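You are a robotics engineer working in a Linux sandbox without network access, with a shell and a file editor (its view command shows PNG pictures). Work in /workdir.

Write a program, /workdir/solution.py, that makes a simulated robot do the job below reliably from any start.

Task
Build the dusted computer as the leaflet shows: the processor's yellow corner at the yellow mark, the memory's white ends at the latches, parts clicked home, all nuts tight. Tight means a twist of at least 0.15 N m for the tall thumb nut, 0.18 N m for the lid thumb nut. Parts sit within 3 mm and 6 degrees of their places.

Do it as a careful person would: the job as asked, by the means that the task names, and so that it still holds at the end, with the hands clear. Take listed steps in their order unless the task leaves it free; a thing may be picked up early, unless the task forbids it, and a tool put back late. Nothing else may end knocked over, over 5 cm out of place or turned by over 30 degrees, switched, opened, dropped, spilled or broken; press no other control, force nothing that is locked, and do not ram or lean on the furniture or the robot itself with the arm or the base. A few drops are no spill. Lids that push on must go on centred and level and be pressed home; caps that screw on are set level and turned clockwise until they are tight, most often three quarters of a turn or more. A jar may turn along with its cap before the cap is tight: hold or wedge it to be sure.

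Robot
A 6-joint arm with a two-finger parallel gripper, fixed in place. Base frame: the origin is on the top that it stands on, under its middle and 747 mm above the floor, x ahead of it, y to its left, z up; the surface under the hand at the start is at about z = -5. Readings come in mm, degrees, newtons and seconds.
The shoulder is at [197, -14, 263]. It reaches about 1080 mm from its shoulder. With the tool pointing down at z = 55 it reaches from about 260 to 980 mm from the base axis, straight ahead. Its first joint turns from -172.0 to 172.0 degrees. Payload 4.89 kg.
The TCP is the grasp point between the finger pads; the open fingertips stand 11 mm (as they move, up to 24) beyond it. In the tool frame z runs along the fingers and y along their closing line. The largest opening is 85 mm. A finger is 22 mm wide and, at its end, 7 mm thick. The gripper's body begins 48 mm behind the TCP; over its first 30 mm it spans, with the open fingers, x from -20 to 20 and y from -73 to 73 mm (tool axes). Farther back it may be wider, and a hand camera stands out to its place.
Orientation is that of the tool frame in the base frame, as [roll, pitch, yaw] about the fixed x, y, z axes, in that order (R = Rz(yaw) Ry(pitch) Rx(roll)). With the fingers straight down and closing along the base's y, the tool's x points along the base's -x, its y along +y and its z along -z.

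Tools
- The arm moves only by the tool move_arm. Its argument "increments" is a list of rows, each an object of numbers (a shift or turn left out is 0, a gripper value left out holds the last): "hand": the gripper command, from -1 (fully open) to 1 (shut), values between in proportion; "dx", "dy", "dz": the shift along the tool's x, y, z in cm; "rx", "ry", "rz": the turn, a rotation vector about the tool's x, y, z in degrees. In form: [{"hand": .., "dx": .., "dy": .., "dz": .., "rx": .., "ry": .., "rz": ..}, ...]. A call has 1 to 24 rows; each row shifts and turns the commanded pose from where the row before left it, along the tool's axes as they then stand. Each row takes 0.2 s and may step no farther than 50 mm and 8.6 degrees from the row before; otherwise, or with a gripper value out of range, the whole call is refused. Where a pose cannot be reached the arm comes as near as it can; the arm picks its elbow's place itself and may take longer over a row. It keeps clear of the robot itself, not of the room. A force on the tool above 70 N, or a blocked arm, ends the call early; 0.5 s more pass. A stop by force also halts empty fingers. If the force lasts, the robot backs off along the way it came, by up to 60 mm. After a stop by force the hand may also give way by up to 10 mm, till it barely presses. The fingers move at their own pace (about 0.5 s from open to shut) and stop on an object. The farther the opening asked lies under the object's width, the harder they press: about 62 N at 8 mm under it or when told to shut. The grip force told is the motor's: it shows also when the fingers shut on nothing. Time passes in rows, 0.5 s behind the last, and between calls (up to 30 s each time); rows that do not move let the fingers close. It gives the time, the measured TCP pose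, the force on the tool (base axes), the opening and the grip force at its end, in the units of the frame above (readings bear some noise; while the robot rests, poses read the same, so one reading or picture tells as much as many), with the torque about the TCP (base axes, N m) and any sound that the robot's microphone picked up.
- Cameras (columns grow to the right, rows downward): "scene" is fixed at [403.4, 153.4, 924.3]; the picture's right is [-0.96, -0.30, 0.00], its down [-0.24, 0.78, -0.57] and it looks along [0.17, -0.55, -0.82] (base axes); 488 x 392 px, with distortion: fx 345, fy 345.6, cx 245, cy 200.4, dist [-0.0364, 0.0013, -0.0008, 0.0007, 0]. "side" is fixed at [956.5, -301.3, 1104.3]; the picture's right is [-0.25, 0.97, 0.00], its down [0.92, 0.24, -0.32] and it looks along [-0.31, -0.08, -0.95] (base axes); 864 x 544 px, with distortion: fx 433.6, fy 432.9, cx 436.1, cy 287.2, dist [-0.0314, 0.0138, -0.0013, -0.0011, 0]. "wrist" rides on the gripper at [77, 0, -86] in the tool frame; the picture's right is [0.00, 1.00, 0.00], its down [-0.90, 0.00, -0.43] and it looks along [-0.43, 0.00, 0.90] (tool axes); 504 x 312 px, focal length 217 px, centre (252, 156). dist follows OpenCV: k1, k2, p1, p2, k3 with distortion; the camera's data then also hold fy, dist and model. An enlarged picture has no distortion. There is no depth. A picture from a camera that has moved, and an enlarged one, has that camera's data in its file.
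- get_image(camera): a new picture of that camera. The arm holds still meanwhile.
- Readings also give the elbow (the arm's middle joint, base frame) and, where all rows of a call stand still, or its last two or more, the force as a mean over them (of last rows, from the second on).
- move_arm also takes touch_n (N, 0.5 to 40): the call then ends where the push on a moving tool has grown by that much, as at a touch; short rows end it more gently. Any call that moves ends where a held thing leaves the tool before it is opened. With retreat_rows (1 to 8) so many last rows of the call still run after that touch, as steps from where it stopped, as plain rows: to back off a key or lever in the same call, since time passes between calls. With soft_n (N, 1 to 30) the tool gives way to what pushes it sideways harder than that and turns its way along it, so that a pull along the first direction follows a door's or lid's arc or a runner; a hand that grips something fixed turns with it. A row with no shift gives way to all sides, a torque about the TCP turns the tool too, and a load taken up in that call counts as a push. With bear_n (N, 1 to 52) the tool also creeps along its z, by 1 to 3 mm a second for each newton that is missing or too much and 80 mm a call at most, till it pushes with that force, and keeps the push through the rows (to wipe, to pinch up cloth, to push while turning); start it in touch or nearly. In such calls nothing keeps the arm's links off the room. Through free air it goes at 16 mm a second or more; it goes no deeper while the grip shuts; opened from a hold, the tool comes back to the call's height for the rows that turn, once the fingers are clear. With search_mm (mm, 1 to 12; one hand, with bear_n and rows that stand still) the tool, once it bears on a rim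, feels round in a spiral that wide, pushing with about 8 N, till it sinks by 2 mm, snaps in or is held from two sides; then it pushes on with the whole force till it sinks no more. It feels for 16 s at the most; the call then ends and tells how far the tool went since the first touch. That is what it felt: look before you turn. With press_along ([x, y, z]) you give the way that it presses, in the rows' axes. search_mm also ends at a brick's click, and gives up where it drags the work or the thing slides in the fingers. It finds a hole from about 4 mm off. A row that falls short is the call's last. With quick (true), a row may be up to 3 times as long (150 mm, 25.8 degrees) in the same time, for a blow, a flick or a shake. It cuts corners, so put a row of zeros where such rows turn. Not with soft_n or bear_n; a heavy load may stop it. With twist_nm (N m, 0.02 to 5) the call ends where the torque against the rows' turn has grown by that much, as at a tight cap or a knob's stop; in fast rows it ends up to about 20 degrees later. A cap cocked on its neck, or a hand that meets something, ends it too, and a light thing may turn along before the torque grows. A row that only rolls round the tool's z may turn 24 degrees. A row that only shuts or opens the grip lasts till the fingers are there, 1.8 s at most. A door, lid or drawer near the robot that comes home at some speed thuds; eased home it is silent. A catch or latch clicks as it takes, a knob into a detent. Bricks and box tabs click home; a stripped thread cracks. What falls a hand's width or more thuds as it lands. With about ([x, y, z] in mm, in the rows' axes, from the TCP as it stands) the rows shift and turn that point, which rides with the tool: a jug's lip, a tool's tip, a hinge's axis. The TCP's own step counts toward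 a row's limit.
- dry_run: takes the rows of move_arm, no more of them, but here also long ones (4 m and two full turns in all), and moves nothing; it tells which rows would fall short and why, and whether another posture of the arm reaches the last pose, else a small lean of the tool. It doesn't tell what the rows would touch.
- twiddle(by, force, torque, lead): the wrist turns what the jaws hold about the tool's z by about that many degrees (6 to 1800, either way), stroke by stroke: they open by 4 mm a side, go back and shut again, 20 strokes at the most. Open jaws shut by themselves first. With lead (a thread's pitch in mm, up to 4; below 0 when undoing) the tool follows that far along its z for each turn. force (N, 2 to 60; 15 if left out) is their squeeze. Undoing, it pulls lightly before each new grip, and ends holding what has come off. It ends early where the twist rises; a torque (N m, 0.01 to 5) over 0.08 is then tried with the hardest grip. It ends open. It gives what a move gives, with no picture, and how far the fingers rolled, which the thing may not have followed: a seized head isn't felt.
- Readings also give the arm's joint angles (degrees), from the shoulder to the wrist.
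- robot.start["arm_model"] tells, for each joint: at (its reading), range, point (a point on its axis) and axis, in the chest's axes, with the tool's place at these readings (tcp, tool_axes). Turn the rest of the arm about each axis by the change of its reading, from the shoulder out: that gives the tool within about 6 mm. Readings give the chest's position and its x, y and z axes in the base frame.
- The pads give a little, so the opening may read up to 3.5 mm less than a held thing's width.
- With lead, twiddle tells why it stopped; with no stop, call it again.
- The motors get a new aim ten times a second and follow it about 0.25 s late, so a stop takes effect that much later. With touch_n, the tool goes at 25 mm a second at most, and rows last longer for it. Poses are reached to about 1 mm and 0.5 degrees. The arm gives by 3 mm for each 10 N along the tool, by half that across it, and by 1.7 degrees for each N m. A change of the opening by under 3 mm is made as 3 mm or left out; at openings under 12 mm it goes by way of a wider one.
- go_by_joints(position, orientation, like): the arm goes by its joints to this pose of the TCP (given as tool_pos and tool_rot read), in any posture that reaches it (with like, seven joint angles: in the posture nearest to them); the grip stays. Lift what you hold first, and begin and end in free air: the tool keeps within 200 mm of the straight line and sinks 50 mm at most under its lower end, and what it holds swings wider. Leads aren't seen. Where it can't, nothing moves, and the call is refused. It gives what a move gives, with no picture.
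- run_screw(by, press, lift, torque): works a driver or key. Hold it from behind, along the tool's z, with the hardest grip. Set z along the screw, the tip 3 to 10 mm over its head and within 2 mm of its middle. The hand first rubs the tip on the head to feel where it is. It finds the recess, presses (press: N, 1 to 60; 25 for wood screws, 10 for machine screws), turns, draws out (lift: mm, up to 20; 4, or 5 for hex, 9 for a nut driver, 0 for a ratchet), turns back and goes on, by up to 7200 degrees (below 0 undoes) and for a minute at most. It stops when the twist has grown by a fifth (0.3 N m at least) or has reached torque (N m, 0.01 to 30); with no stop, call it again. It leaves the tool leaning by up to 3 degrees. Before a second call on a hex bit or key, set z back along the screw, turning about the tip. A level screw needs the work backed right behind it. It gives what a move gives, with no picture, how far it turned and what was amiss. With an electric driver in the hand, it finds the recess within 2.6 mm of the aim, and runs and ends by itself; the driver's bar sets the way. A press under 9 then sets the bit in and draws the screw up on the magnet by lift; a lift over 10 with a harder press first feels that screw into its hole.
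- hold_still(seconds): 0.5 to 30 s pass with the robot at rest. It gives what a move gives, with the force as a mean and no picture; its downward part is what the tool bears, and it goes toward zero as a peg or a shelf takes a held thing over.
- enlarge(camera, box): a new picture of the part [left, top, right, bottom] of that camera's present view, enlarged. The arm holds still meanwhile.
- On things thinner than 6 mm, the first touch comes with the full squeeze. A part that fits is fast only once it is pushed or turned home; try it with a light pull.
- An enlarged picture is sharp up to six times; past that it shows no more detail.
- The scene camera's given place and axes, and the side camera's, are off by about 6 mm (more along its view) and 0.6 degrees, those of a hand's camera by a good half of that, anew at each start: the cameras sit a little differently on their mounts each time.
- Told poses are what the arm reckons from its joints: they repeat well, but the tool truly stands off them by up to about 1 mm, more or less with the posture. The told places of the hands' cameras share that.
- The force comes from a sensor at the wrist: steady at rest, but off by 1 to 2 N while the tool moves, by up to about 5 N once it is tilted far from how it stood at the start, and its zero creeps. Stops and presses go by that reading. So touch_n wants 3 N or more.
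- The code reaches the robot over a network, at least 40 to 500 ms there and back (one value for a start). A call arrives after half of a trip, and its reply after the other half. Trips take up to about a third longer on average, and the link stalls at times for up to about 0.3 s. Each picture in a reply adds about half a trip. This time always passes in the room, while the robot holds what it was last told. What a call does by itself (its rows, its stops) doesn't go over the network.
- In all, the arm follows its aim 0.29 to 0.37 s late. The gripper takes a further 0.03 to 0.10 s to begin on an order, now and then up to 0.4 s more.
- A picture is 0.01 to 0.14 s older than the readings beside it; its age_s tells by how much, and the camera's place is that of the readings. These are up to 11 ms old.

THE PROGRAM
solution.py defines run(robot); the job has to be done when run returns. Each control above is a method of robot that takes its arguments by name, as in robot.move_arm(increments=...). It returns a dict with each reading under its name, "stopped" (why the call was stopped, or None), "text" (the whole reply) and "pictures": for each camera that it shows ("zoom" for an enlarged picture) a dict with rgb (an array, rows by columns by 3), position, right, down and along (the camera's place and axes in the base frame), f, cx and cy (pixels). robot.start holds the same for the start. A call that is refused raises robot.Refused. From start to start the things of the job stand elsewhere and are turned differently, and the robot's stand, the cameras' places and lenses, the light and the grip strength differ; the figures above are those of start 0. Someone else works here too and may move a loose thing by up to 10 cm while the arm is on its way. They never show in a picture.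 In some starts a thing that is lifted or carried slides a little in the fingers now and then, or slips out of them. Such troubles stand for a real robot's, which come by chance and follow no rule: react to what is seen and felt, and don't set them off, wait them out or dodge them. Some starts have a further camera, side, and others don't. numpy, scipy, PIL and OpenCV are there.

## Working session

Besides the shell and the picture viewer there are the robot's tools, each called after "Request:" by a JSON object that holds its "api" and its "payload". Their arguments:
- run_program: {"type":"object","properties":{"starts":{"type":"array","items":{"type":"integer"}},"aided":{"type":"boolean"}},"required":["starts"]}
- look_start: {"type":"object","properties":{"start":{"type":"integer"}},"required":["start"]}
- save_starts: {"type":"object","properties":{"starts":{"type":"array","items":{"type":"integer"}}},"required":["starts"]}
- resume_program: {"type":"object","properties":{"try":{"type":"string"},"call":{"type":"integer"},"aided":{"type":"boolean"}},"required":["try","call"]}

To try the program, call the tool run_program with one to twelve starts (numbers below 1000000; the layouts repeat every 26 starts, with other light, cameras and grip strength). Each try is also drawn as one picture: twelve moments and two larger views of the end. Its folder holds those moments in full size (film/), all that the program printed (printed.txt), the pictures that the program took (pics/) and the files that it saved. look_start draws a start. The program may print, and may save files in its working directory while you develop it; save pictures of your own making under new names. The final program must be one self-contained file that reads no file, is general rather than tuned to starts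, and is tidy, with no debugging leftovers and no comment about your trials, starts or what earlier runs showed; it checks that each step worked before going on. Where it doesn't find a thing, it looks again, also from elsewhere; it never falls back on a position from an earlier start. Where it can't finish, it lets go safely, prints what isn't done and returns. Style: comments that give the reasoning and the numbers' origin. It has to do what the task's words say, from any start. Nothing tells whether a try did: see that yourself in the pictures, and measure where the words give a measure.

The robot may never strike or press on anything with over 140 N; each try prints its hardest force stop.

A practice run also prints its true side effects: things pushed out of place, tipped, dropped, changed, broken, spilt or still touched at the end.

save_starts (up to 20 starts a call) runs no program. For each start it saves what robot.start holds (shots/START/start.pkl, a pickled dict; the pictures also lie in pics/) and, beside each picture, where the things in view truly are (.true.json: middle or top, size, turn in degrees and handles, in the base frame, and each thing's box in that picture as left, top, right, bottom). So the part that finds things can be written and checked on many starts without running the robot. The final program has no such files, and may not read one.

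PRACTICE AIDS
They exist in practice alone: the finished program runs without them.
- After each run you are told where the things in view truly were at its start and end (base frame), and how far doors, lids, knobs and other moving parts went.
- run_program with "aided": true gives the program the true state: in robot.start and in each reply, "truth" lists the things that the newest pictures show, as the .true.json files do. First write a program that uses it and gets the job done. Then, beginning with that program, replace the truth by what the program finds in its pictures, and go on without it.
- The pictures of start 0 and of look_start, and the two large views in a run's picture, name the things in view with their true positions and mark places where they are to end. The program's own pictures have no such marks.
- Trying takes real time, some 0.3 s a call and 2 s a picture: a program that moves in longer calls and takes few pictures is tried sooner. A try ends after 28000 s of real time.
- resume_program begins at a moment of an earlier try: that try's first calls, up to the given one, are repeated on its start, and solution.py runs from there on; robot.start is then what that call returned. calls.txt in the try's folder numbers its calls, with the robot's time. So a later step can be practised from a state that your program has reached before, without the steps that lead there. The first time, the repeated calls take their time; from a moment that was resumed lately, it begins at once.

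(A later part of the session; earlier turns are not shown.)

```bash
cd /workdir && wc -l src/*.py && cat src/75_eyes.py
```

```text
    16 src/00_head.py
    82 src/10_geometry.py
   123 src/20_shape.py
   301 src/30_vision.py
   149 src/35_search.py
    62 src/40_kinematics.py
   279 src/50_things.py
   275 src/55_kit.py
   170 src/60_arm.py
   273 src/70_bench.py
   332 src/75_eyes.py
   353 src/80_builder.py
  2415 total
# -------------------------------------------------------------------- eyes

SURE, LIKELY = 0.7, 0.5  # merits of a sighting; look-alikes reach about 0.5
NEAR, FAR = 120, 240  # how far round a place a search goes; someone may move a thing by 100 mm
SURVEY_HEIGHT = 540  # of the camera: the whole mat is in view and the hand is well above the leaflet


class Astray(Trouble):
    """A thing is not where it was thought to be."""

    def __init__(self, thing):
        super().__init__(f"the {thing.name} was not where it should be")
        self.thing = thing


class Eyes:
    """Finding things with the cameras."""

    def __init__(self, bench):
        self.bench, self.arm = bench, bench.arm

    def tool_for(self, eye, heading, lean):
        """The tool pose that puts the camera at a place; at a lean of 25 it looks straight down."""
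        return flat(*eye, heading) @ turn(X, 180) @ turn(Y, lean) @ shift(*-self.arm.lens[:3, 3])

    def sightings(self, thing, view, middle, radius, most=6):
        """A thing's fits in a view, as it usually rests on the plane through a middle."""
        fits = sightings(view, thing.shape, thing.usual, thing.period if thing.usual is UPRIGHT else 360,
                         middle, radius, self.bench.screens(*self.bench.load(thing)), most)
        twins = [t.middle for t in self.bench.parts if t is not thing and t.name == thing.name and not t.missing]
        return [fit for fit in fits if all(norm(apply(fit.T, thing.corners().mean(0)) - twin) > 15 for twin in twins)]

    def surveys(self, places):
        """Panoramas from high above each place, looking four ways."""
        root = self.arm.kinematics.root[:2]
        for place in places:
            way = place[:2] - root
            eye = (*(root + way * np.clip(norm(way), 450, 620) / norm(way)), SURVEY_HEIGHT)
            tools = [self.tool_for(eye, bearing(way) + heading, 20) for heading in (20, 100, 190, 280)]
            tools = [tool for tool in tools if self.bench.is_free(tool)]
            while tools:
                tools.sort(key=self.bench.effort)
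                self.bench.travel(tools.pop(0))
                view = self.arm.picture(3, tiles=(3, 3))
                DEV.keep("survey", [view])
                yield view

    def find(self, things, views):
        """Go through views, and add more, till all the things have been seen for sure."""
        best = {thing: Fit(None, 0, 0) for thing in things}
        for thing in things:
            thing.missing = True
        for view in itertools.chain(list(views), self.surveys(self.lookouts())):
            for thing in things:
                if thing.missing:
                    middle = (*self.bench.frame.T[:2, 3], self.bench.height)
                    best[thing] = best_of([best[thing], *self.sightings(thing, view, middle, 680)])
                    if best[thing].merit > SURE:
                        self.bench.move(thing, best[thing].T)
                        views += [view] * (view not in views)
            if not any(thing.missing for thing in things):
                break
        for thing in things:
            if best[thing].T is not None:  # even a poor sighting tells where to look first
                thing.T, thing.missing = best[thing].T, best[thing].merit < LIKELY
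            DEV.seen("find", thing, best[thing])

    def find_frame(self):
        """The fixed cameras tell roughly where the frame is; the hand's camera makes sure."""
        frame, hints = self.bench.frame, []
        middle = (*self.arm.kinematics.root[:2], self.bench.height)
        self.arm.line(shift(z=SURVEY_HEIGHT - 110 - self.arm.tool[2, 3]) @ self.arm.tool)
        for camera in self.arm.robot.start["pictures"]:
            view = View(self.arm.robot.get_image(camera=camera)["pictures"][camera], Mount())
            hints += self.sightings(frame, view, middle, 950)[:1]
        places = [fit.T[:3, 3] for fit in sorted(hints, key=lambda fit: -fit.merit) if fit.merit > 0.1]
        DEV.log("hints", [(fit.merit, fit.T[:2, 3]) for fit in hints])
        for view in self.surveys(places + [self.arm.tool[:3, 3]]):
            # Neither the table's height nor the camera's is known well yet, so a sighting is fitted more freely.
            fits = [fit_closely([view], frame.shape, fit.T, (10, 10, 15, 0.4, 0.4, 2), (), UPRIGHT)
                    for fit in self.sightings(frame, view, middle, 950)[:2]]
            fit = max(fits, key=lambda fit: fit.support, default=None)
            if fit and fit.support > 0.6:
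                self.bench.move(frame, level(fit.T))
                self.bench.height = frame.T[2, 3]
                beside = view.project(1.12 * frame.shape.surround["not dark"], frame.T)
                self.arm.mount.mat = np.median(sample(view.rgb, beside), axis=0)
                red, blue, *_ = np.median(sample(view.hues, view.project(frame.shape.spots["dark"], frame.T)), axis=0)
                self.arm.mount.cast = np.float32([red + 0.08, 0, blue - 0.07])  # the base is a slightly bluish grey
                DEV.seen("find", frame, fit)
                return
        raise Trouble("the frame is nowhere to be seen")

    def circle(self, points):
        """Views of some points from all sides, or as nearly so as the arm gets."""
        bench, middle, views = self.bench, points.mean(0), []
        outward = bearing(middle - self.arm.kinematics.root)
        for heading, lean in ((320, 25), (280, -5), (220, 45), (180, 0), (100, 40), (80, 0), (30, 5)):
            for tip, distance, share in itertools.product((0, -15, 15, -30, -45), (270, 330, 400), (1, 0.5, 0)):
                tool = self.tool_for((0, 0, 0), heading, 15 + share * (lean - 15))
                tool = flat(*middle, outward) @ turn(Y, tip) @ tool
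                tool = shift(*-distance * (tool @ self.arm.lens @ turn(X, 8))[:3, 2]) @ tool
                if bench.is_free(tool, 2 * TRAVEL_MARGIN):
                    bench.travel(tool)
                    views.append(self.arm.close_up(points))
                    if bench.held:
                        views[-1].blinds.append((bench.held.shape, self.arm.tool @ bench.in_hand))
                    break
        return views

    def calibrate(self):
        """Fit the camera's mounting error and the frame's pose to views of the frame from all sides."""
        bench, frame = self.bench, self.bench.frame
        views = self.circle(apply(frame.T, frame.corners(8) * (1, 1, 0.5)))
        for reach in (16, 8, 4):
            fit = fit_edges(views, frame.shape, frame.T, (10, 10, 10, 0.05, 0.05, 2), reach, mount=self.arm.mount)
            frame.T = level(fit.T)
        DEV.keep("calib", views)
        DEV.seen("calib", frame, fit, len(views), to_twist(self.arm.mount.error))
        if fit.support < 0.7 or len(views) < 4:
            raise Trouble("the views of the frame do not agree")
        bench.height = frame.T[2, 3]

    def lookouts(self):
        """Places from above which the table can be searched."""
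        T, half = self.bench.mat
        return sorted((apply(T, (*(0.7 * half * corner), 0)) for corner in (*CORNERS, (0, 0))), key=norm)

    def get_bearings(self):
        """Find everything on the table."""
        bench = self.bench
        self.find_frame()
        views = list(self.surveys([bench.frame.T[:3, 3]]))
        self.map_mat(views)
        fixtures = [bench.holder, bench.leaflet]
        self.find(fixtures, views)
        for thing in fixtures:
            if thing.missing:
                raise Trouble(f"the {thing.name} is nowhere to be seen")
        mat, half = bench.mat
        if apply(inv(mat), bench.leaflet.T[:3, 3])[1] < 0:
            mat = mat @ turn(Z, 180)
        bench.walls.append((wall_shape(), mat @ shift(y=-half[1])))
        self.calibrate()
        self.map_mat(views)
        self.find([bench.holder, *(part for part in bench.parts if part.berth is None)], views)
        for part in bench.parts:
            if part.berth is not None:
                bench.move(part, part.berth.pose)
                part.on, part.doubt = bench.holder, part.play

    def map_mat(self, views):
        """Note the mat's outline: the patch of its colour that lies round the frame."""
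        steps = np.arange(-700, 700, 4)
        cells = lattice(steps, steps, (0,)) + self.bench.frame.T[:3, 3]
        is_mat = np.any([view.inside(view.project(cells)) & (view.likeness("mat", cells) > 0.7)
                         for view in views], axis=0)
        grid = cv2.erode(is_mat.reshape(len(steps), -1).astype(np.uint8), np.ones((3, 3)))
        labels = cv2.connectedComponents(grid)[1].ravel()
        beside = labels[self.bench.frame.shape.distance(apply(inv(self.bench.frame.T), cells)) < 20]
        middle, size, heading = cv2.minAreaRect(np.float32(cells[np.isin(labels, beside[beside > 0]), :2]))
        lengthwise = flat(*middle, self.bench.height, heading + 90 * (size[0] < size[1]))
        self.bench.mat = lengthwise, np.array([max(size), min(size)]) / 2

    def check(self, thing, views):
        """Whether views from all sides leave a thing about where it was; if they show it nudged, note that."""
        doubt = ANYHOW if thing in self.bench.parts else ON_THE_MAT
        fit = fit_edges(views, thing.shape, thing.T, doubt, 3, self.bench.screens(thing), inv(thing.rest))
        DEV.seen("check", thing, fit)
        if fit.count < len(thing.shape.points) / 2:  # too little of it shows
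            return True
        # Such views are taken from afar, and agree with each other to about 2 mm.
        if fit.support > 0.6 and norm(apply(fit.T, thing.corners()) - apply(thing.T, thing.corners())).mean() > 4:
            self.note(thing, fit.T)
        return fit.support > 0.45

    def note(self, thing, T):
        bench = self.bench
        if thing not in bench.parts:
            return bench.move(thing, flat(*T[:2, 3], thing.T[2, 3], bearing(T[:3, 0])))
        # A round part's rests are told with its x upward.
        bench.move(thing, T @ turn(Z, bearing(T[2, :3])) if thing.period == ANY_TURN else T)
        thing.built = thing.built and thing.seat_reached() is not None
        if not thing.built:
            thing.on, thing.doubt = bench.carrier(thing), AS_FOUND
        if thing.is_berthed():
            berth = thing.berth.pose @ thing.pivot
            play = to_twist(inv(berth) @ thing.T @ thing.pivot) * np.greater(thing.play, 1)
            thing.T, thing.doubt = berth @ from_twist(play) @ inv(thing.pivot), thing.play

    def search(self, thing, views, middle, radius):
        """The best fit of a thing that may lie anyhow in views of a place."""
        bench, others = self.bench, self.bench.screens(*self.bench.load(thing))
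        hunches, heights = [thing.T] * (thing.T is not None), [bench.height]
        if thing in bench.parts:
            seats = [seat for seat in (thing.seat, thing.berth) if seat]
            hunches += [shift(z=rise) @ seat.pose for seat in seats for rise in {0, seat.catch}]
            # It may lie on the board or the holder, which are equally high, or on the rim of its seat.
            heights += [bench.height + 16, thing.seat.pose[2, 3] + thing.seat.depth]
        fits = [fit for view, height in itertools.product(views[:3], heights)
                for fit in self.sightings(thing, view, (*middle[:2], height), 1.5 * radius, 3)[:1]]
        hunches += [fit.T for fit in sorted(fits, key=lambda fit: -fit.merit)[:5]]
        top = max((apply(T, shape.points)[:, 2].max() for shape, T in others if shape.extent < 170), default=0)
        return locate(views, thing, hunches, others, bench, max(top + 10, bench.height + 60))

    def take_stock(self, middle, radius, wanted):
        """Look at a place from all sides: check all that is loose there, and search for what is missing."""
        bench, middle = self.bench, np.array([*middle[:2], self.bench.height])
        views = self.circle(middle + lattice((-radius, radius), (-radius, radius), (0, 30)))
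        DEV.keep("stock", views)
        DEV.mark("stock", None)
        loose = [part for part in bench.parts if not (part.built and (part.snaps or part.pitch))]
        near = [thing for thing in (bench.frame, bench.holder, *loose) if thing is not bench.held and (
            thing is wanted or thing.T is not None and norm(thing.middle - middle) < radius + thing.shape.extent + 60)]
        for thing in near:
            if thing.missing or not self.check(thing, views):
                fit = self.search(thing, views, middle, radius)
                DEV.seen("locate", thing, fit)
                # The frame has no look-alike, and shows only dimly through the lid.
                if fit.merit > (LIKELY if thing.missing else SURE) * (0.4 if thing is bench.frame else 1):
                    self.note(thing, fit.T)
                elif thing in bench.parts and thing.built:
                    thing.missing = False  # it is seen nowhere else, so it only shows badly

    def seek(self, thing):
        """Search for a missing thing where it was, then in a wider circle, then all over the table."""
        places = [(thing.middle, radius) for radius in (NEAR, FAR)] if thing.T is not None else []
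        for middle, radius in places + [(place, FAR) for place in self.lookouts()]:
            if thing.missing:
                self.take_stock(middle, radius, thing)
        if thing.missing:
            raise Hopeless(f"the {thing.name} is nowhere to be seen")

    def frame_on(self, thing, T, margin=10, most_tiles=2):
        return self.arm.close_up(apply(T, thing.corners(margin)), most_tiles)

    def refit(self, thing, views, guess, doubt, pivot=UPRIGHT, more=()):
        """Fit a thing near a guess, and judge the fit by its edges and colours."""
        others = [*self.bench.screens(thing), *more]
        fit = fit_closely(views, thing.shape, guess, doubt, others, pivot)
        DEV.seen("refit", thing, fit, "by", to_twist(inv(guess @ pivot) @ fit.T @ pivot))
        return fit

    def look_at(self, part, views):
        """Add a view of a lying part to views and correct its pose."""
        bench, holder = self.bench, self.bench.holder
        if part.on is holder and not views:
            fit = self.refit(holder, [self.arm.picture()], holder.T, (4, 4, 0.3, 0.02, 0.02, 2))
            if fit.support < 0.6:
                raise Astray(holder)
            bench.move(holder, fit.T)
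        views.append(self.frame_on(part, part.T))
        fit = self.refit(part, views, part.T, part.doubt, part.pivot)
        DEV.keep("look", views, [(part, fit.T)], self.bench.screens(part))
        if fit.support + fit.merit / 2 < 0.77:
            raise Astray(part)
        part.T = fit.T
        if part.pitch:  # a nut on its head looks much the same
            flipped = self.refit(part, views, fit.T @ part.flips()[1], (0.3,) * 6)
            if likeliest_flip([fit, flipped]) is flipped:
                raise Astray(part)

    def look_in_hand(self, view):
        """Correct how the held part sits in the hand: it can sink by its weight, slide and swivel between the pads.

        One picture tells little of depth, so a slide is believed only if it explains more of the
        edges that run across the picture, since those are the ones that it would move.
        """
        bench, part = self.bench, self.bench.held
        guess, pads = self.arm.tool @ bench.in_hand, inv(bench.in_hand) @ shift(z=fingertip(self.arm.opening) - 5)
        plumb = inv(guess) @ shift(*(guess @ pads)[:3, 3])

        def crosswise(fit):
            _, pixels, normals = view.outline(part.shape, fit.T, bench.screens())
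            contrast = view.edges_near(pixels, normals, max(2.0, 0.5 * view.scale(self.arm.tool[:3, 3])))[1]
            return np.mean([0, *(contrast[abs(normals[:, 1]) > 0.7] > FAINT_EDGE)])

        # It can be cocked between the pads only if they have closed since they took it.
        cocked = 0 if part.pitch else max(0, self.arm.held_width - self.arm.opening - 1)
        kept, *slid = (self.refit(part, [view], guess, (along, 0.3 + cocked, deep, 0.02 + cocked, swivel, 0.2), pivot)
                       for along, deep, swivel, pivot in ((0.4, 0.03, 0.03, pads), (0.3, 5, 0.03, plumb),
                                                          (3, 3, 0.5, pads), (5, 5, 5, pads)))
        best = kept if kept.support > 0.5 else Fit(guess, 0.5, 0)
        for fit in slid:
            if fit.support > best.support and crosswise(fit) > crosswise(best) + 0.1:
                best = fit
        DEV.log("in hand", [kept, *slid, best].index(best))
        bench.in_hand = inv(self.arm.tool) @ best.T

    def look_at_seat(self, seat, span, doubt):
        """Correct the held part's pose and its seat's from one picture, so that the camera's errors cancel."""
        bench, part, base = self.bench, self.bench.held, seat.base
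        around = seat.pose[:3, 3] + lattice((-span, span), (-span, span), (0,))
        view = self.arm.close_up(np.vstack([apply(self.arm.tool @ bench.in_hand, part.corners(5)), around]), 6)
        DEV.keep("seat", [view], [(part, self.arm.tool @ bench.in_hand)])
        self.look_in_hand(view)
        held = (part.shape, self.arm.tool @ bench.in_hand)
        if base is None:
            spots = seat.pose[:3, 3] + lattice(*[np.arange(-20, 21, 4)] * 2, (0,))
            spots = spots[view.sees(spots, Shape(1), UPRIGHT, [held, *bench.screens()])]
            if (view.likeness("mat", spots) < 0.1).sum() > 15:
                raise Trouble("something lies where it was to be put down")
            return
        if bench.lid.built:  # its tinted pane dims the frame's edges, but the studs stand out
            fit = fit_closely([view], stud_shape(), seat.pose, (2 * doubt, 2 * doubt, 0.2, *[0.01] * 3), [held], UPRIGHT)
            fit.T = fit.T @ inv(seat.T)
            DEV.seen("stud", base, fit, "by", (fit.T - base.T)[:3, 3])
        else:
            doubts = (doubt, doubt, 0.2, 0.01, 0.01, doubt / 4)
            fit = self.refit(base, [view], base.T, doubts, shift(*seat.T[:3, 3]), [held])
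        DEV.keep("seat", [view], [(part, held[1]), (base, fit.T)], bench.screens(base))
        if fit.count > 100:  # else too little of it shows
            if fit.support > (0.4 if part is bench.lid else 0.6):
                bench.move(base, fit.T)
            elif doubt > 1:
                raise Astray(base)

    def is_seated(self, part, seat, short=0.2):
        """Whether a picture shows a part in its seat, the right way round, within half of what is allowed.

        short is how far above its seat it may still be.
        """
        views = [self.frame_on(part, seat.pose, 15, 4)]
        seated, free = (self.refit(part, views, seat.pose, doubt)
                        for doubt in ((0.7, 0.7, short, 0.2, 0.2, 1), (3, 3, 3, 4, 4, 3)))
        DEV.keep("built", views, [(part, seated.T), (part, free.T)])
        miss = to_twist(inv(seat.pose) @ free.T) * (1, 1, 1, 1, 1, part.period != ANY_TURN)
        leeway = 1.2 + short + part.shape.extent / 120  # a big part is seen less exactly
        if free.support > seated.support + 0.06 and (norm(miss[:3]) > leeway or norm(miss[3:]) > 3):
            return False
        part.T = seated.T
        return seated.support > 0.55 and seated.merit > 0.15
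```

```bash
cd /workdir && cat src/80_builder.py
```

```text
# ----------------------------------------------------------------- builder

MOST_TRIES = 12  # at one part, before the job is given up
# Two and a half times the twist asked for, since a reading is off by up to 0.15 N m,
# and half of what the fingers can bring to bear.
TIGHT = 0.45
DRAWING_FORCE = 15  # N on a part that is drawn along
STROKE_STEP = 20  # degrees of a row that turns a nut
# Where a part is tried, along and across the pads. The grip fixes it across them, so it is mostly off along them.
ASIDES = np.array([(0, 0), (0, 0), (1, 0), (-1, 0), (0, 0.7), (0, -0.7), (2, 0), (-2, 0), (3, 0), (-3, 0)])


class Builder:
    """The steps of the job."""

    def __init__(self, robot):
        self.arm = Arm(robot)
        self.bench = Bench(self.arm)
        self.eyes = Eyes(self.bench)
        self.grip, self.seat = None, None  # how the part in work is held, and where it is going
        self.misses = 0  # grips in a row that came to nothing
        self.aim = self.arm.tool  # the tool pose that the step in work is after

    def grasp(self, part, grip):
        arm, bench, views = self.arm, self.bench, []

        def goal(rise):
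            return shift(z=rise) @ part.lie @ grip.coming

        self.misses += 1
        self.aim, cost = goal(0), bench.awkwardness(part, goal(0), grip.opening)
        bench.travel(bench.free_above(goal(70)))
        arm.jaws(OPEN)
        self.eyes.look_at(part, views)
        if max(apart(self.aim, goal(0))) > 2 and bench.awkwardness(part, goal(0), grip.opening) > cost + 60:
            raise Trouble("there is less room beside it than there seemed to be")
        sway = abs((apply(part.T, part.corners()) - apply(part.lie, part.corners())) @ goal(0)[:3, 1]).max()
        arm.jaws(grip.opening + 2 * max(sway - 1, 0))  # the jaws set a leaning part straight as they shut
        top, tips = apply(part.T, part.shape.points)[:, 2].max(), apply(goal(0), fingertip(grip.width) * Z)[2]
        above = max(22, top - tips + 8)
        if not arm.line(goal(above), 10, touch_n=6):
            raise Trouble("the hand met something above it")
        self.eyes.look_at(part, views)
        arm.settle(goal(above), 0.5)
        unladen = arm.force[2]
        if not arm.line(goal(0), 4, touch_n=5) and apart(arm.tool, goal(0))[0] > 2:
            raise Trouble("the fingers met something beside it")
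        arm.settle(goal(0), 0.6, 1)
        DEV.keep("before", [self.arm.picture()], [(part, part.T)])
        # A finger may pass over a board's thin contacts; then the jaws hold its body.
        width = arm.grip(grip.width, grip.width - part.contacts * abs(grip.T[2, 1]))
        if not width:
            raise Astray(part)
        # The jaws bring the part to their middle and square to their pads; the rest of their miss stays.
        miss = to_twist(inv(arm.tool) @ (part.T if part.doubt is AS_FOUND else part.lie) @ grip.coming)
        bench.held = part
        bench.in_hand = from_twist(miss * (1, 0, 1, 0, 1, 0)) @ inv(grip.T) @ shift(z=(width - grip.width) / 2)
        part.T = arm.tool @ bench.in_hand
        arm.ease()
        # The lid weighs under 3 N and no other part over 1 N, so with 2 N more something else hangs on it.
        if not arm.rise(25, 5, touch_n=8) or unladen - arm.force[2] > (5.5 if part is bench.lid else 3.5):
            arm.line(goal(0), 2, touch_n=6)
            self.let_go()
            raise Trouble("it caught on something as it was lifted")
        part.on, self.misses = None, 0

    def draw_out(self, part):
        """Draw a part along under the shut fingertips, as far as it follows easily."""
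        arm, bench, self.misses = self.arm, self.bench, 0
        self.aim, pull = bench.way_out(part)
        touch = inv(part.T) @ self.aim
        DEV.log("way out", self.aim, pull)
        bench.travel(bench.free_above(shift(z=70) @ self.aim))
        arm.jaws(OPEN)
        self.eyes.look_at(part, [])
        arm.jaws(0)
        if not arm.line(shift(z=14) @ part.T @ touch, 10, touch_n=6):
            raise Trouble("the hand met something above it")
        if arm.rise(-22, 2, touch_n=4):
            raise Astray(part)
        begin = arm.tool
        for _ in range(round(norm(pull) / 15)):
            if norm(arm.force[:2]) < DRAWING_FORCE:
                arm.wipe(15 * unit(pull), DRAWING_FORCE)
        part.T, part.on, part.missing = shift(*(arm.tool - begin)[:3, 3]) @ part.T, None, True
        arm.ease()
        self.withdraw()

    def let_go(self):
        arm, bench = self.arm, self.bench
        arm.ease()
        bench.held.T, bench.held = arm.tool @ bench.in_hand, None
        arm.jaws(self.grip.opening)

    def withdraw(self):
        """Rise from a part and open the jaws wide, out of the camera's way."""
        if not self.arm.rise(50, 8, touch_n=5):
            raise Trouble("the fingers caught on something")
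        self.arm.jaws(OPEN)

    def height(self, seat):
        """How far the held part is above a seat."""
        return (self.arm.tool @ self.bench.in_hand - seat.pose)[2, 3]

    def lower(self, seat, snaps=False):
        """Bring the held part down into a seat. Where it sticks, lift it, look again and try a little aside."""
        arm, bench = self.arm, self.bench

        def goal(rise, along=0.0, across=0.0):
            tool = seat.pose @ inv(bench.in_hand)
            return shift(*(rise * Z + along * unit(np.cross(tool[:3, 1], Z)) + across * tool[:3, 1])) @ tool

        self.aim = goal(0)
        bench.travel(bench.free_above(goal(seat.depth + 30)))
        self.eyes.look_at_seat(seat, 90, 2)
        for attempt, aside in enumerate(seat.slack * ASIDES):
            if not arm.line(goal(seat.depth + 5), 5, touch_n=8 if attempt else 4):
                raise Trouble("it met something above its place")
            if seat.base is not None:
                self.eyes.look_at_seat(seat, 45, 0.5)
                arm.settle(goal(seat.depth + 3, *aside), angle=min(0.3, 30 / bench.held.shape.extent))
            arm.line(goal(-4, *aside), 1, touch_n=3.5)
            allowed = 6 if seat.base is None else seat.catch + min(1.8 + 0.3 * attempt, 3)
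            DEV.log("height", attempt, self.height(seat))
            if self.height(seat) < allowed and (not snaps or self.press(seat, attempt > 1)):
                return
            arm.ease()
            if seat.base is None:
                break
        raise Trouble("it does not go into its place")

    def press(self, seat, insist):
        """Press the held part, by steps up to the 45 N that a fit may take and a little more, till it snaps home.

        False if it stands on something and does not sink at all.
        """
        start = self.height(seat)
        for force in (15, 25, 35, 45, 52):
            self.arm.bear(force)
            if self.arm.snapped:
                self.arm.bear(force)
                return True
            if force > 20 and start > 2 and start - self.height(seat) < 0.7 and not insist:
                break
        return start - self.height(seat) > 2.5 or self.height(seat) < 2

    def press_with_fingertips(self, part, seat):
        """Press home a part that slid in the fingers instead."""
        arm, top = self.arm, part.shape.points[:, 2].max()
        tool = shift(*apply(seat.pose, (0, 0, top + fingertip(0)))) @ pose((seat.pose @ part.grips[0].T)[:3, :3])
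        tool = min((tool, tool @ turn(Z, 180)), key=self.bench.effort)
        self.bench.travel(shift(z=50) @ tool)
        arm.jaws(0)
        arm.line(shift(z=-2) @ tool, 3, touch_n=4)
        for force in (25, 40, 52):
            if not arm.snapped:
                arm.bear(force)
        arm.ease()
        self.withdraw()

    def stroke(self, nut):
        """The tool pose at a nut from which the hand can turn farthest, and by how many steps."""
        bench, grip, runs = self.bench, nut.grips[0], [[]]
        tools = [nut.seat.pose @ turn(Z, angle) @ grip.T for angle in range(0, 360, STROKE_STEP)]
        rolls = [(solution[0][6], tool) for tool in tools if (solution := self.arm.kinematics.solve(tool))]
        for roll, tool in sorted(rolls, key=first):
            if abs(roll) < 168 and bench.clearance(tool, grip.opening, bench.obstacles(nut)) > -1:
                runs[-1].append(tool)
            else:
                runs.append([])
        run = max(runs, key=len)
        if len(run) < 5:
            raise Trouble("there is no room to turn it")
        return run[0], len(run) - 1

    def screw(self, nut, turns=None):
        """Turn a nut down stroke by stroke, by so many turns, or else till it is tight."""
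        arm, grip = self.arm, nut.grips[0]
        start, steps = self.stroke(nut)
        left = 360 * (nut.seat.catch / nut.pitch + 3 if turns is None else turns)
        arm.jaws(grip.opening)
        if apart(arm.tool, start)[0] > 8:
            self.bench.travel(start)
        while left > STROKE_STEP:
            back = arm.kinematics.solve(start)[0][6] - arm.reply["joint angles"][6]
            if abs(back) > 10:
                count = int(abs(back) / 23) + 1
                arm.roll(back / count, count, twist_nm=0.3)
            arm.line(start)
            arm.settle(start, 0.6, 0.6)
            zero, begin = arm.twist, arm.reply["joint angles"][6]
            if not arm.grip(grip.width):
                raise Astray(nut)
            end = begin + min(steps * STROKE_STEP, left)
            # Fast while it runs freely, then by small steps with a reading after each.
            arm.roll(STROKE_STEP, int((end - begin) / STROKE_STEP), bear_n=3, twist_nm=0.3)
            DEV.log("twist", arm.twist - zero, arm.reply["joint angles"][6] - begin)
            while arm.twist - zero < TIGHT and arm.reply["joint angles"][6] < end - 10:
                arm.roll(5, 2)
                DEV.log("twist", arm.twist - zero)
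            tight, left = arm.twist - zero >= TIGHT, left - (end - begin)
            arm.jaws(grip.opening)
            if tight:
                return
        if turns is None:
            raise Trouble("it does not get tight")

    def fasten(self, part, seat):
        """Turn or press home a part that has reached its seat; False if it does not sit as it should then."""
        mate = next((other for other in self.bench.parts if other.name == part.name and other.built), None)
        if part.pitch:
            # The first nut of a pair is left 0.8 mm short for now, or it would cock what it holds.
            way = min((part.T - seat.pose)[2, 3], seat.catch) - 0.8
            self.screw(part, None if mate else way / part.pitch)
            self.withdraw()
        if part.snaps and not self.arm.snapped:
            self.press_with_fingertips(part, seat)
        if part.snaps and self.arm.snapped:
            part.T = seat.pose
        elif not self.eyes.is_seated(part, seat, 2 if part.pitch and not mate else 0.2):
            return False
        if part.pitch and mate:
            for nut in (mate, part):
                self.screw(nut)
                self.withdraw()
        part.built, part.on, self.arm.snapped = True, seat.base, False
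        return True

    def deliver(self, part):
        """Take the held part to where it is going."""
        seat = self.seat
        for_good = seat.base is part.seat.base
        self.lower(seat, for_good and part.snaps)
        self.let_go()
        if not (for_good and part.pitch):
            self.withdraw()
        if not for_good:
            part.doubt = ON_THE_MAT if seat.base is None else part.play
            part.T, part.on, part.missing = part.lie, seat.base, tips_over(part.rest)
        elif not self.fasten(part, seat):
            raise Astray(part)

    def put_away(self):
        """Put the held part down in a free place, or else back where it was; failing that, where it first touches."""
        arm, bench, part = self.arm, self.bench, self.bench.held
        ways = bench.ways_down(part, arm.tool @ bench.in_hand, [(0, self.grip)], part.rests[part.rank(self.seat.pose)])
        self.seat = next((seat for _, _, seat in ways), Seat(None, part.T, 0))
        try:
            return self.deliver(part)
        except Trouble as trouble:
            if isinstance(trouble, Slip) or bench.held is None:
                raise
        arm.rise(bench.height - arm.tool[2, 3], 4, touch_n=4)
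        self.let_go()
        raise Astray(part)

    def advance(self, part):
        """Build a part in, or else bring it one step nearer to that."""
        bench = self.bench
        if bench.held is None:
            seat = part.seat_reached()
            if seat and self.fasten(part, seat):
                return
            way = bench.way(part, part.lie)
            _, self.grip, self.seat = bench.way_round(part, part.lie, cramped=True) if way is NO_WAY else way
            if self.grip is None or self.misses > 2 and part.doubt is AS_FOUND:
                return self.draw_out(part)
            DEV.log("way", _, self.grip.T, self.seat.T)
            self.arm.snapped = False
            self.grasp(part, self.grip)
        self.deliver(part)

    def take_note(self, trouble):
        """Note what a trouble tells of where things are."""
        bench = self.bench
        if isinstance(trouble, Slip) and bench.held:
            part, bench.held = bench.held, None
            part.T, part.on, part.missing = self.arm.tool @ bench.in_hand, None, True
        elif isinstance(trouble, Astray):
            trouble.thing.missing = True
        else:
            bench.mishaps.append(self.aim)

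    def get_clear(self):
        """Free the fingers of anything but a carried part, and rise into free air."""
        arm, bench = self.arm, self.bench
        arm.ease()
        if bench.held is None and arm.held_width:
            arm.jaws(arm.held_width + 8)
        arm.line(bench.free_above(arm.aim), 8, touch_n=12)
        if bench.held is None and bench.is_free(arm.aim):
            arm.jaws(OPEN)

    def look_again(self, part, place):
        """After a trouble at a place, find out how things stand."""
        needed = (self.bench.frame, self.bench.holder, part.seat.base, part)
        if place is not None and not any(thing.missing for thing in needed):
            self.eyes.take_stock(place, NEAR, None)
        for thing in needed:
            if thing.missing:
                self.eyes.seek(thing)

    def build(self):
        """Work through the leaflet; after each trouble look how things stand, and go on from there."""
        bench, tries, place, second_try = self.bench, dict.fromkeys(self.bench.parts, 0), None, False
        DEV.restore(self) or self.eyes.get_bearings()
        while part := bench.held or next((part for part in bench.parts if not part.built), None):
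            DEV.mark(part.name, self)
            tries[part] += 1
            if tries[part] > MOST_TRIES:
                raise Hopeless(f"the {part.name} could not be built in")
            try:
                if place is not None:
                    self.get_clear()
                self.look_again(part, place)
                second_try = bench.held is not None and not second_try
                if bench.held and not (second_try and self.is_due(part)):
                    self.put_away()
                elif self.is_due(part):
                    self.advance(part)
                place = None
            except Hopeless:
                raise
            except Trouble as trouble:
                print(f"Trouble with the {part.name}: {trouble}.")
                DEV.log("TROUBLE", part.name, trouble)
                self.take_note(trouble)
                place = self.arm.tool[:3, 3]

    def is_due(self, part):
        return all(earlier.built for earlier in self.bench.parts[:self.bench.parts.index(part)])

    def leave(self):
        """End with empty hands, well above the work."""
        with suppress(Trouble):
            if self.bench.held:
                self.put_away()
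        with suppress(Trouble):
            self.bench.held = None
            self.get_clear()
            self.bench.travel(self.bench.free_above(shift(z=60) @ self.arm.aim))


def run(robot):
    builder = Builder(robot)
    try:
        builder.build()
        print("The computer is built.")
    except Trouble as trouble:
        left = ", ".join(part.name for part in builder.bench.parts if not part.built)
        print(f"Stopped, because {trouble}. Not done: {left}.")
    finally:
        builder.leave()
```

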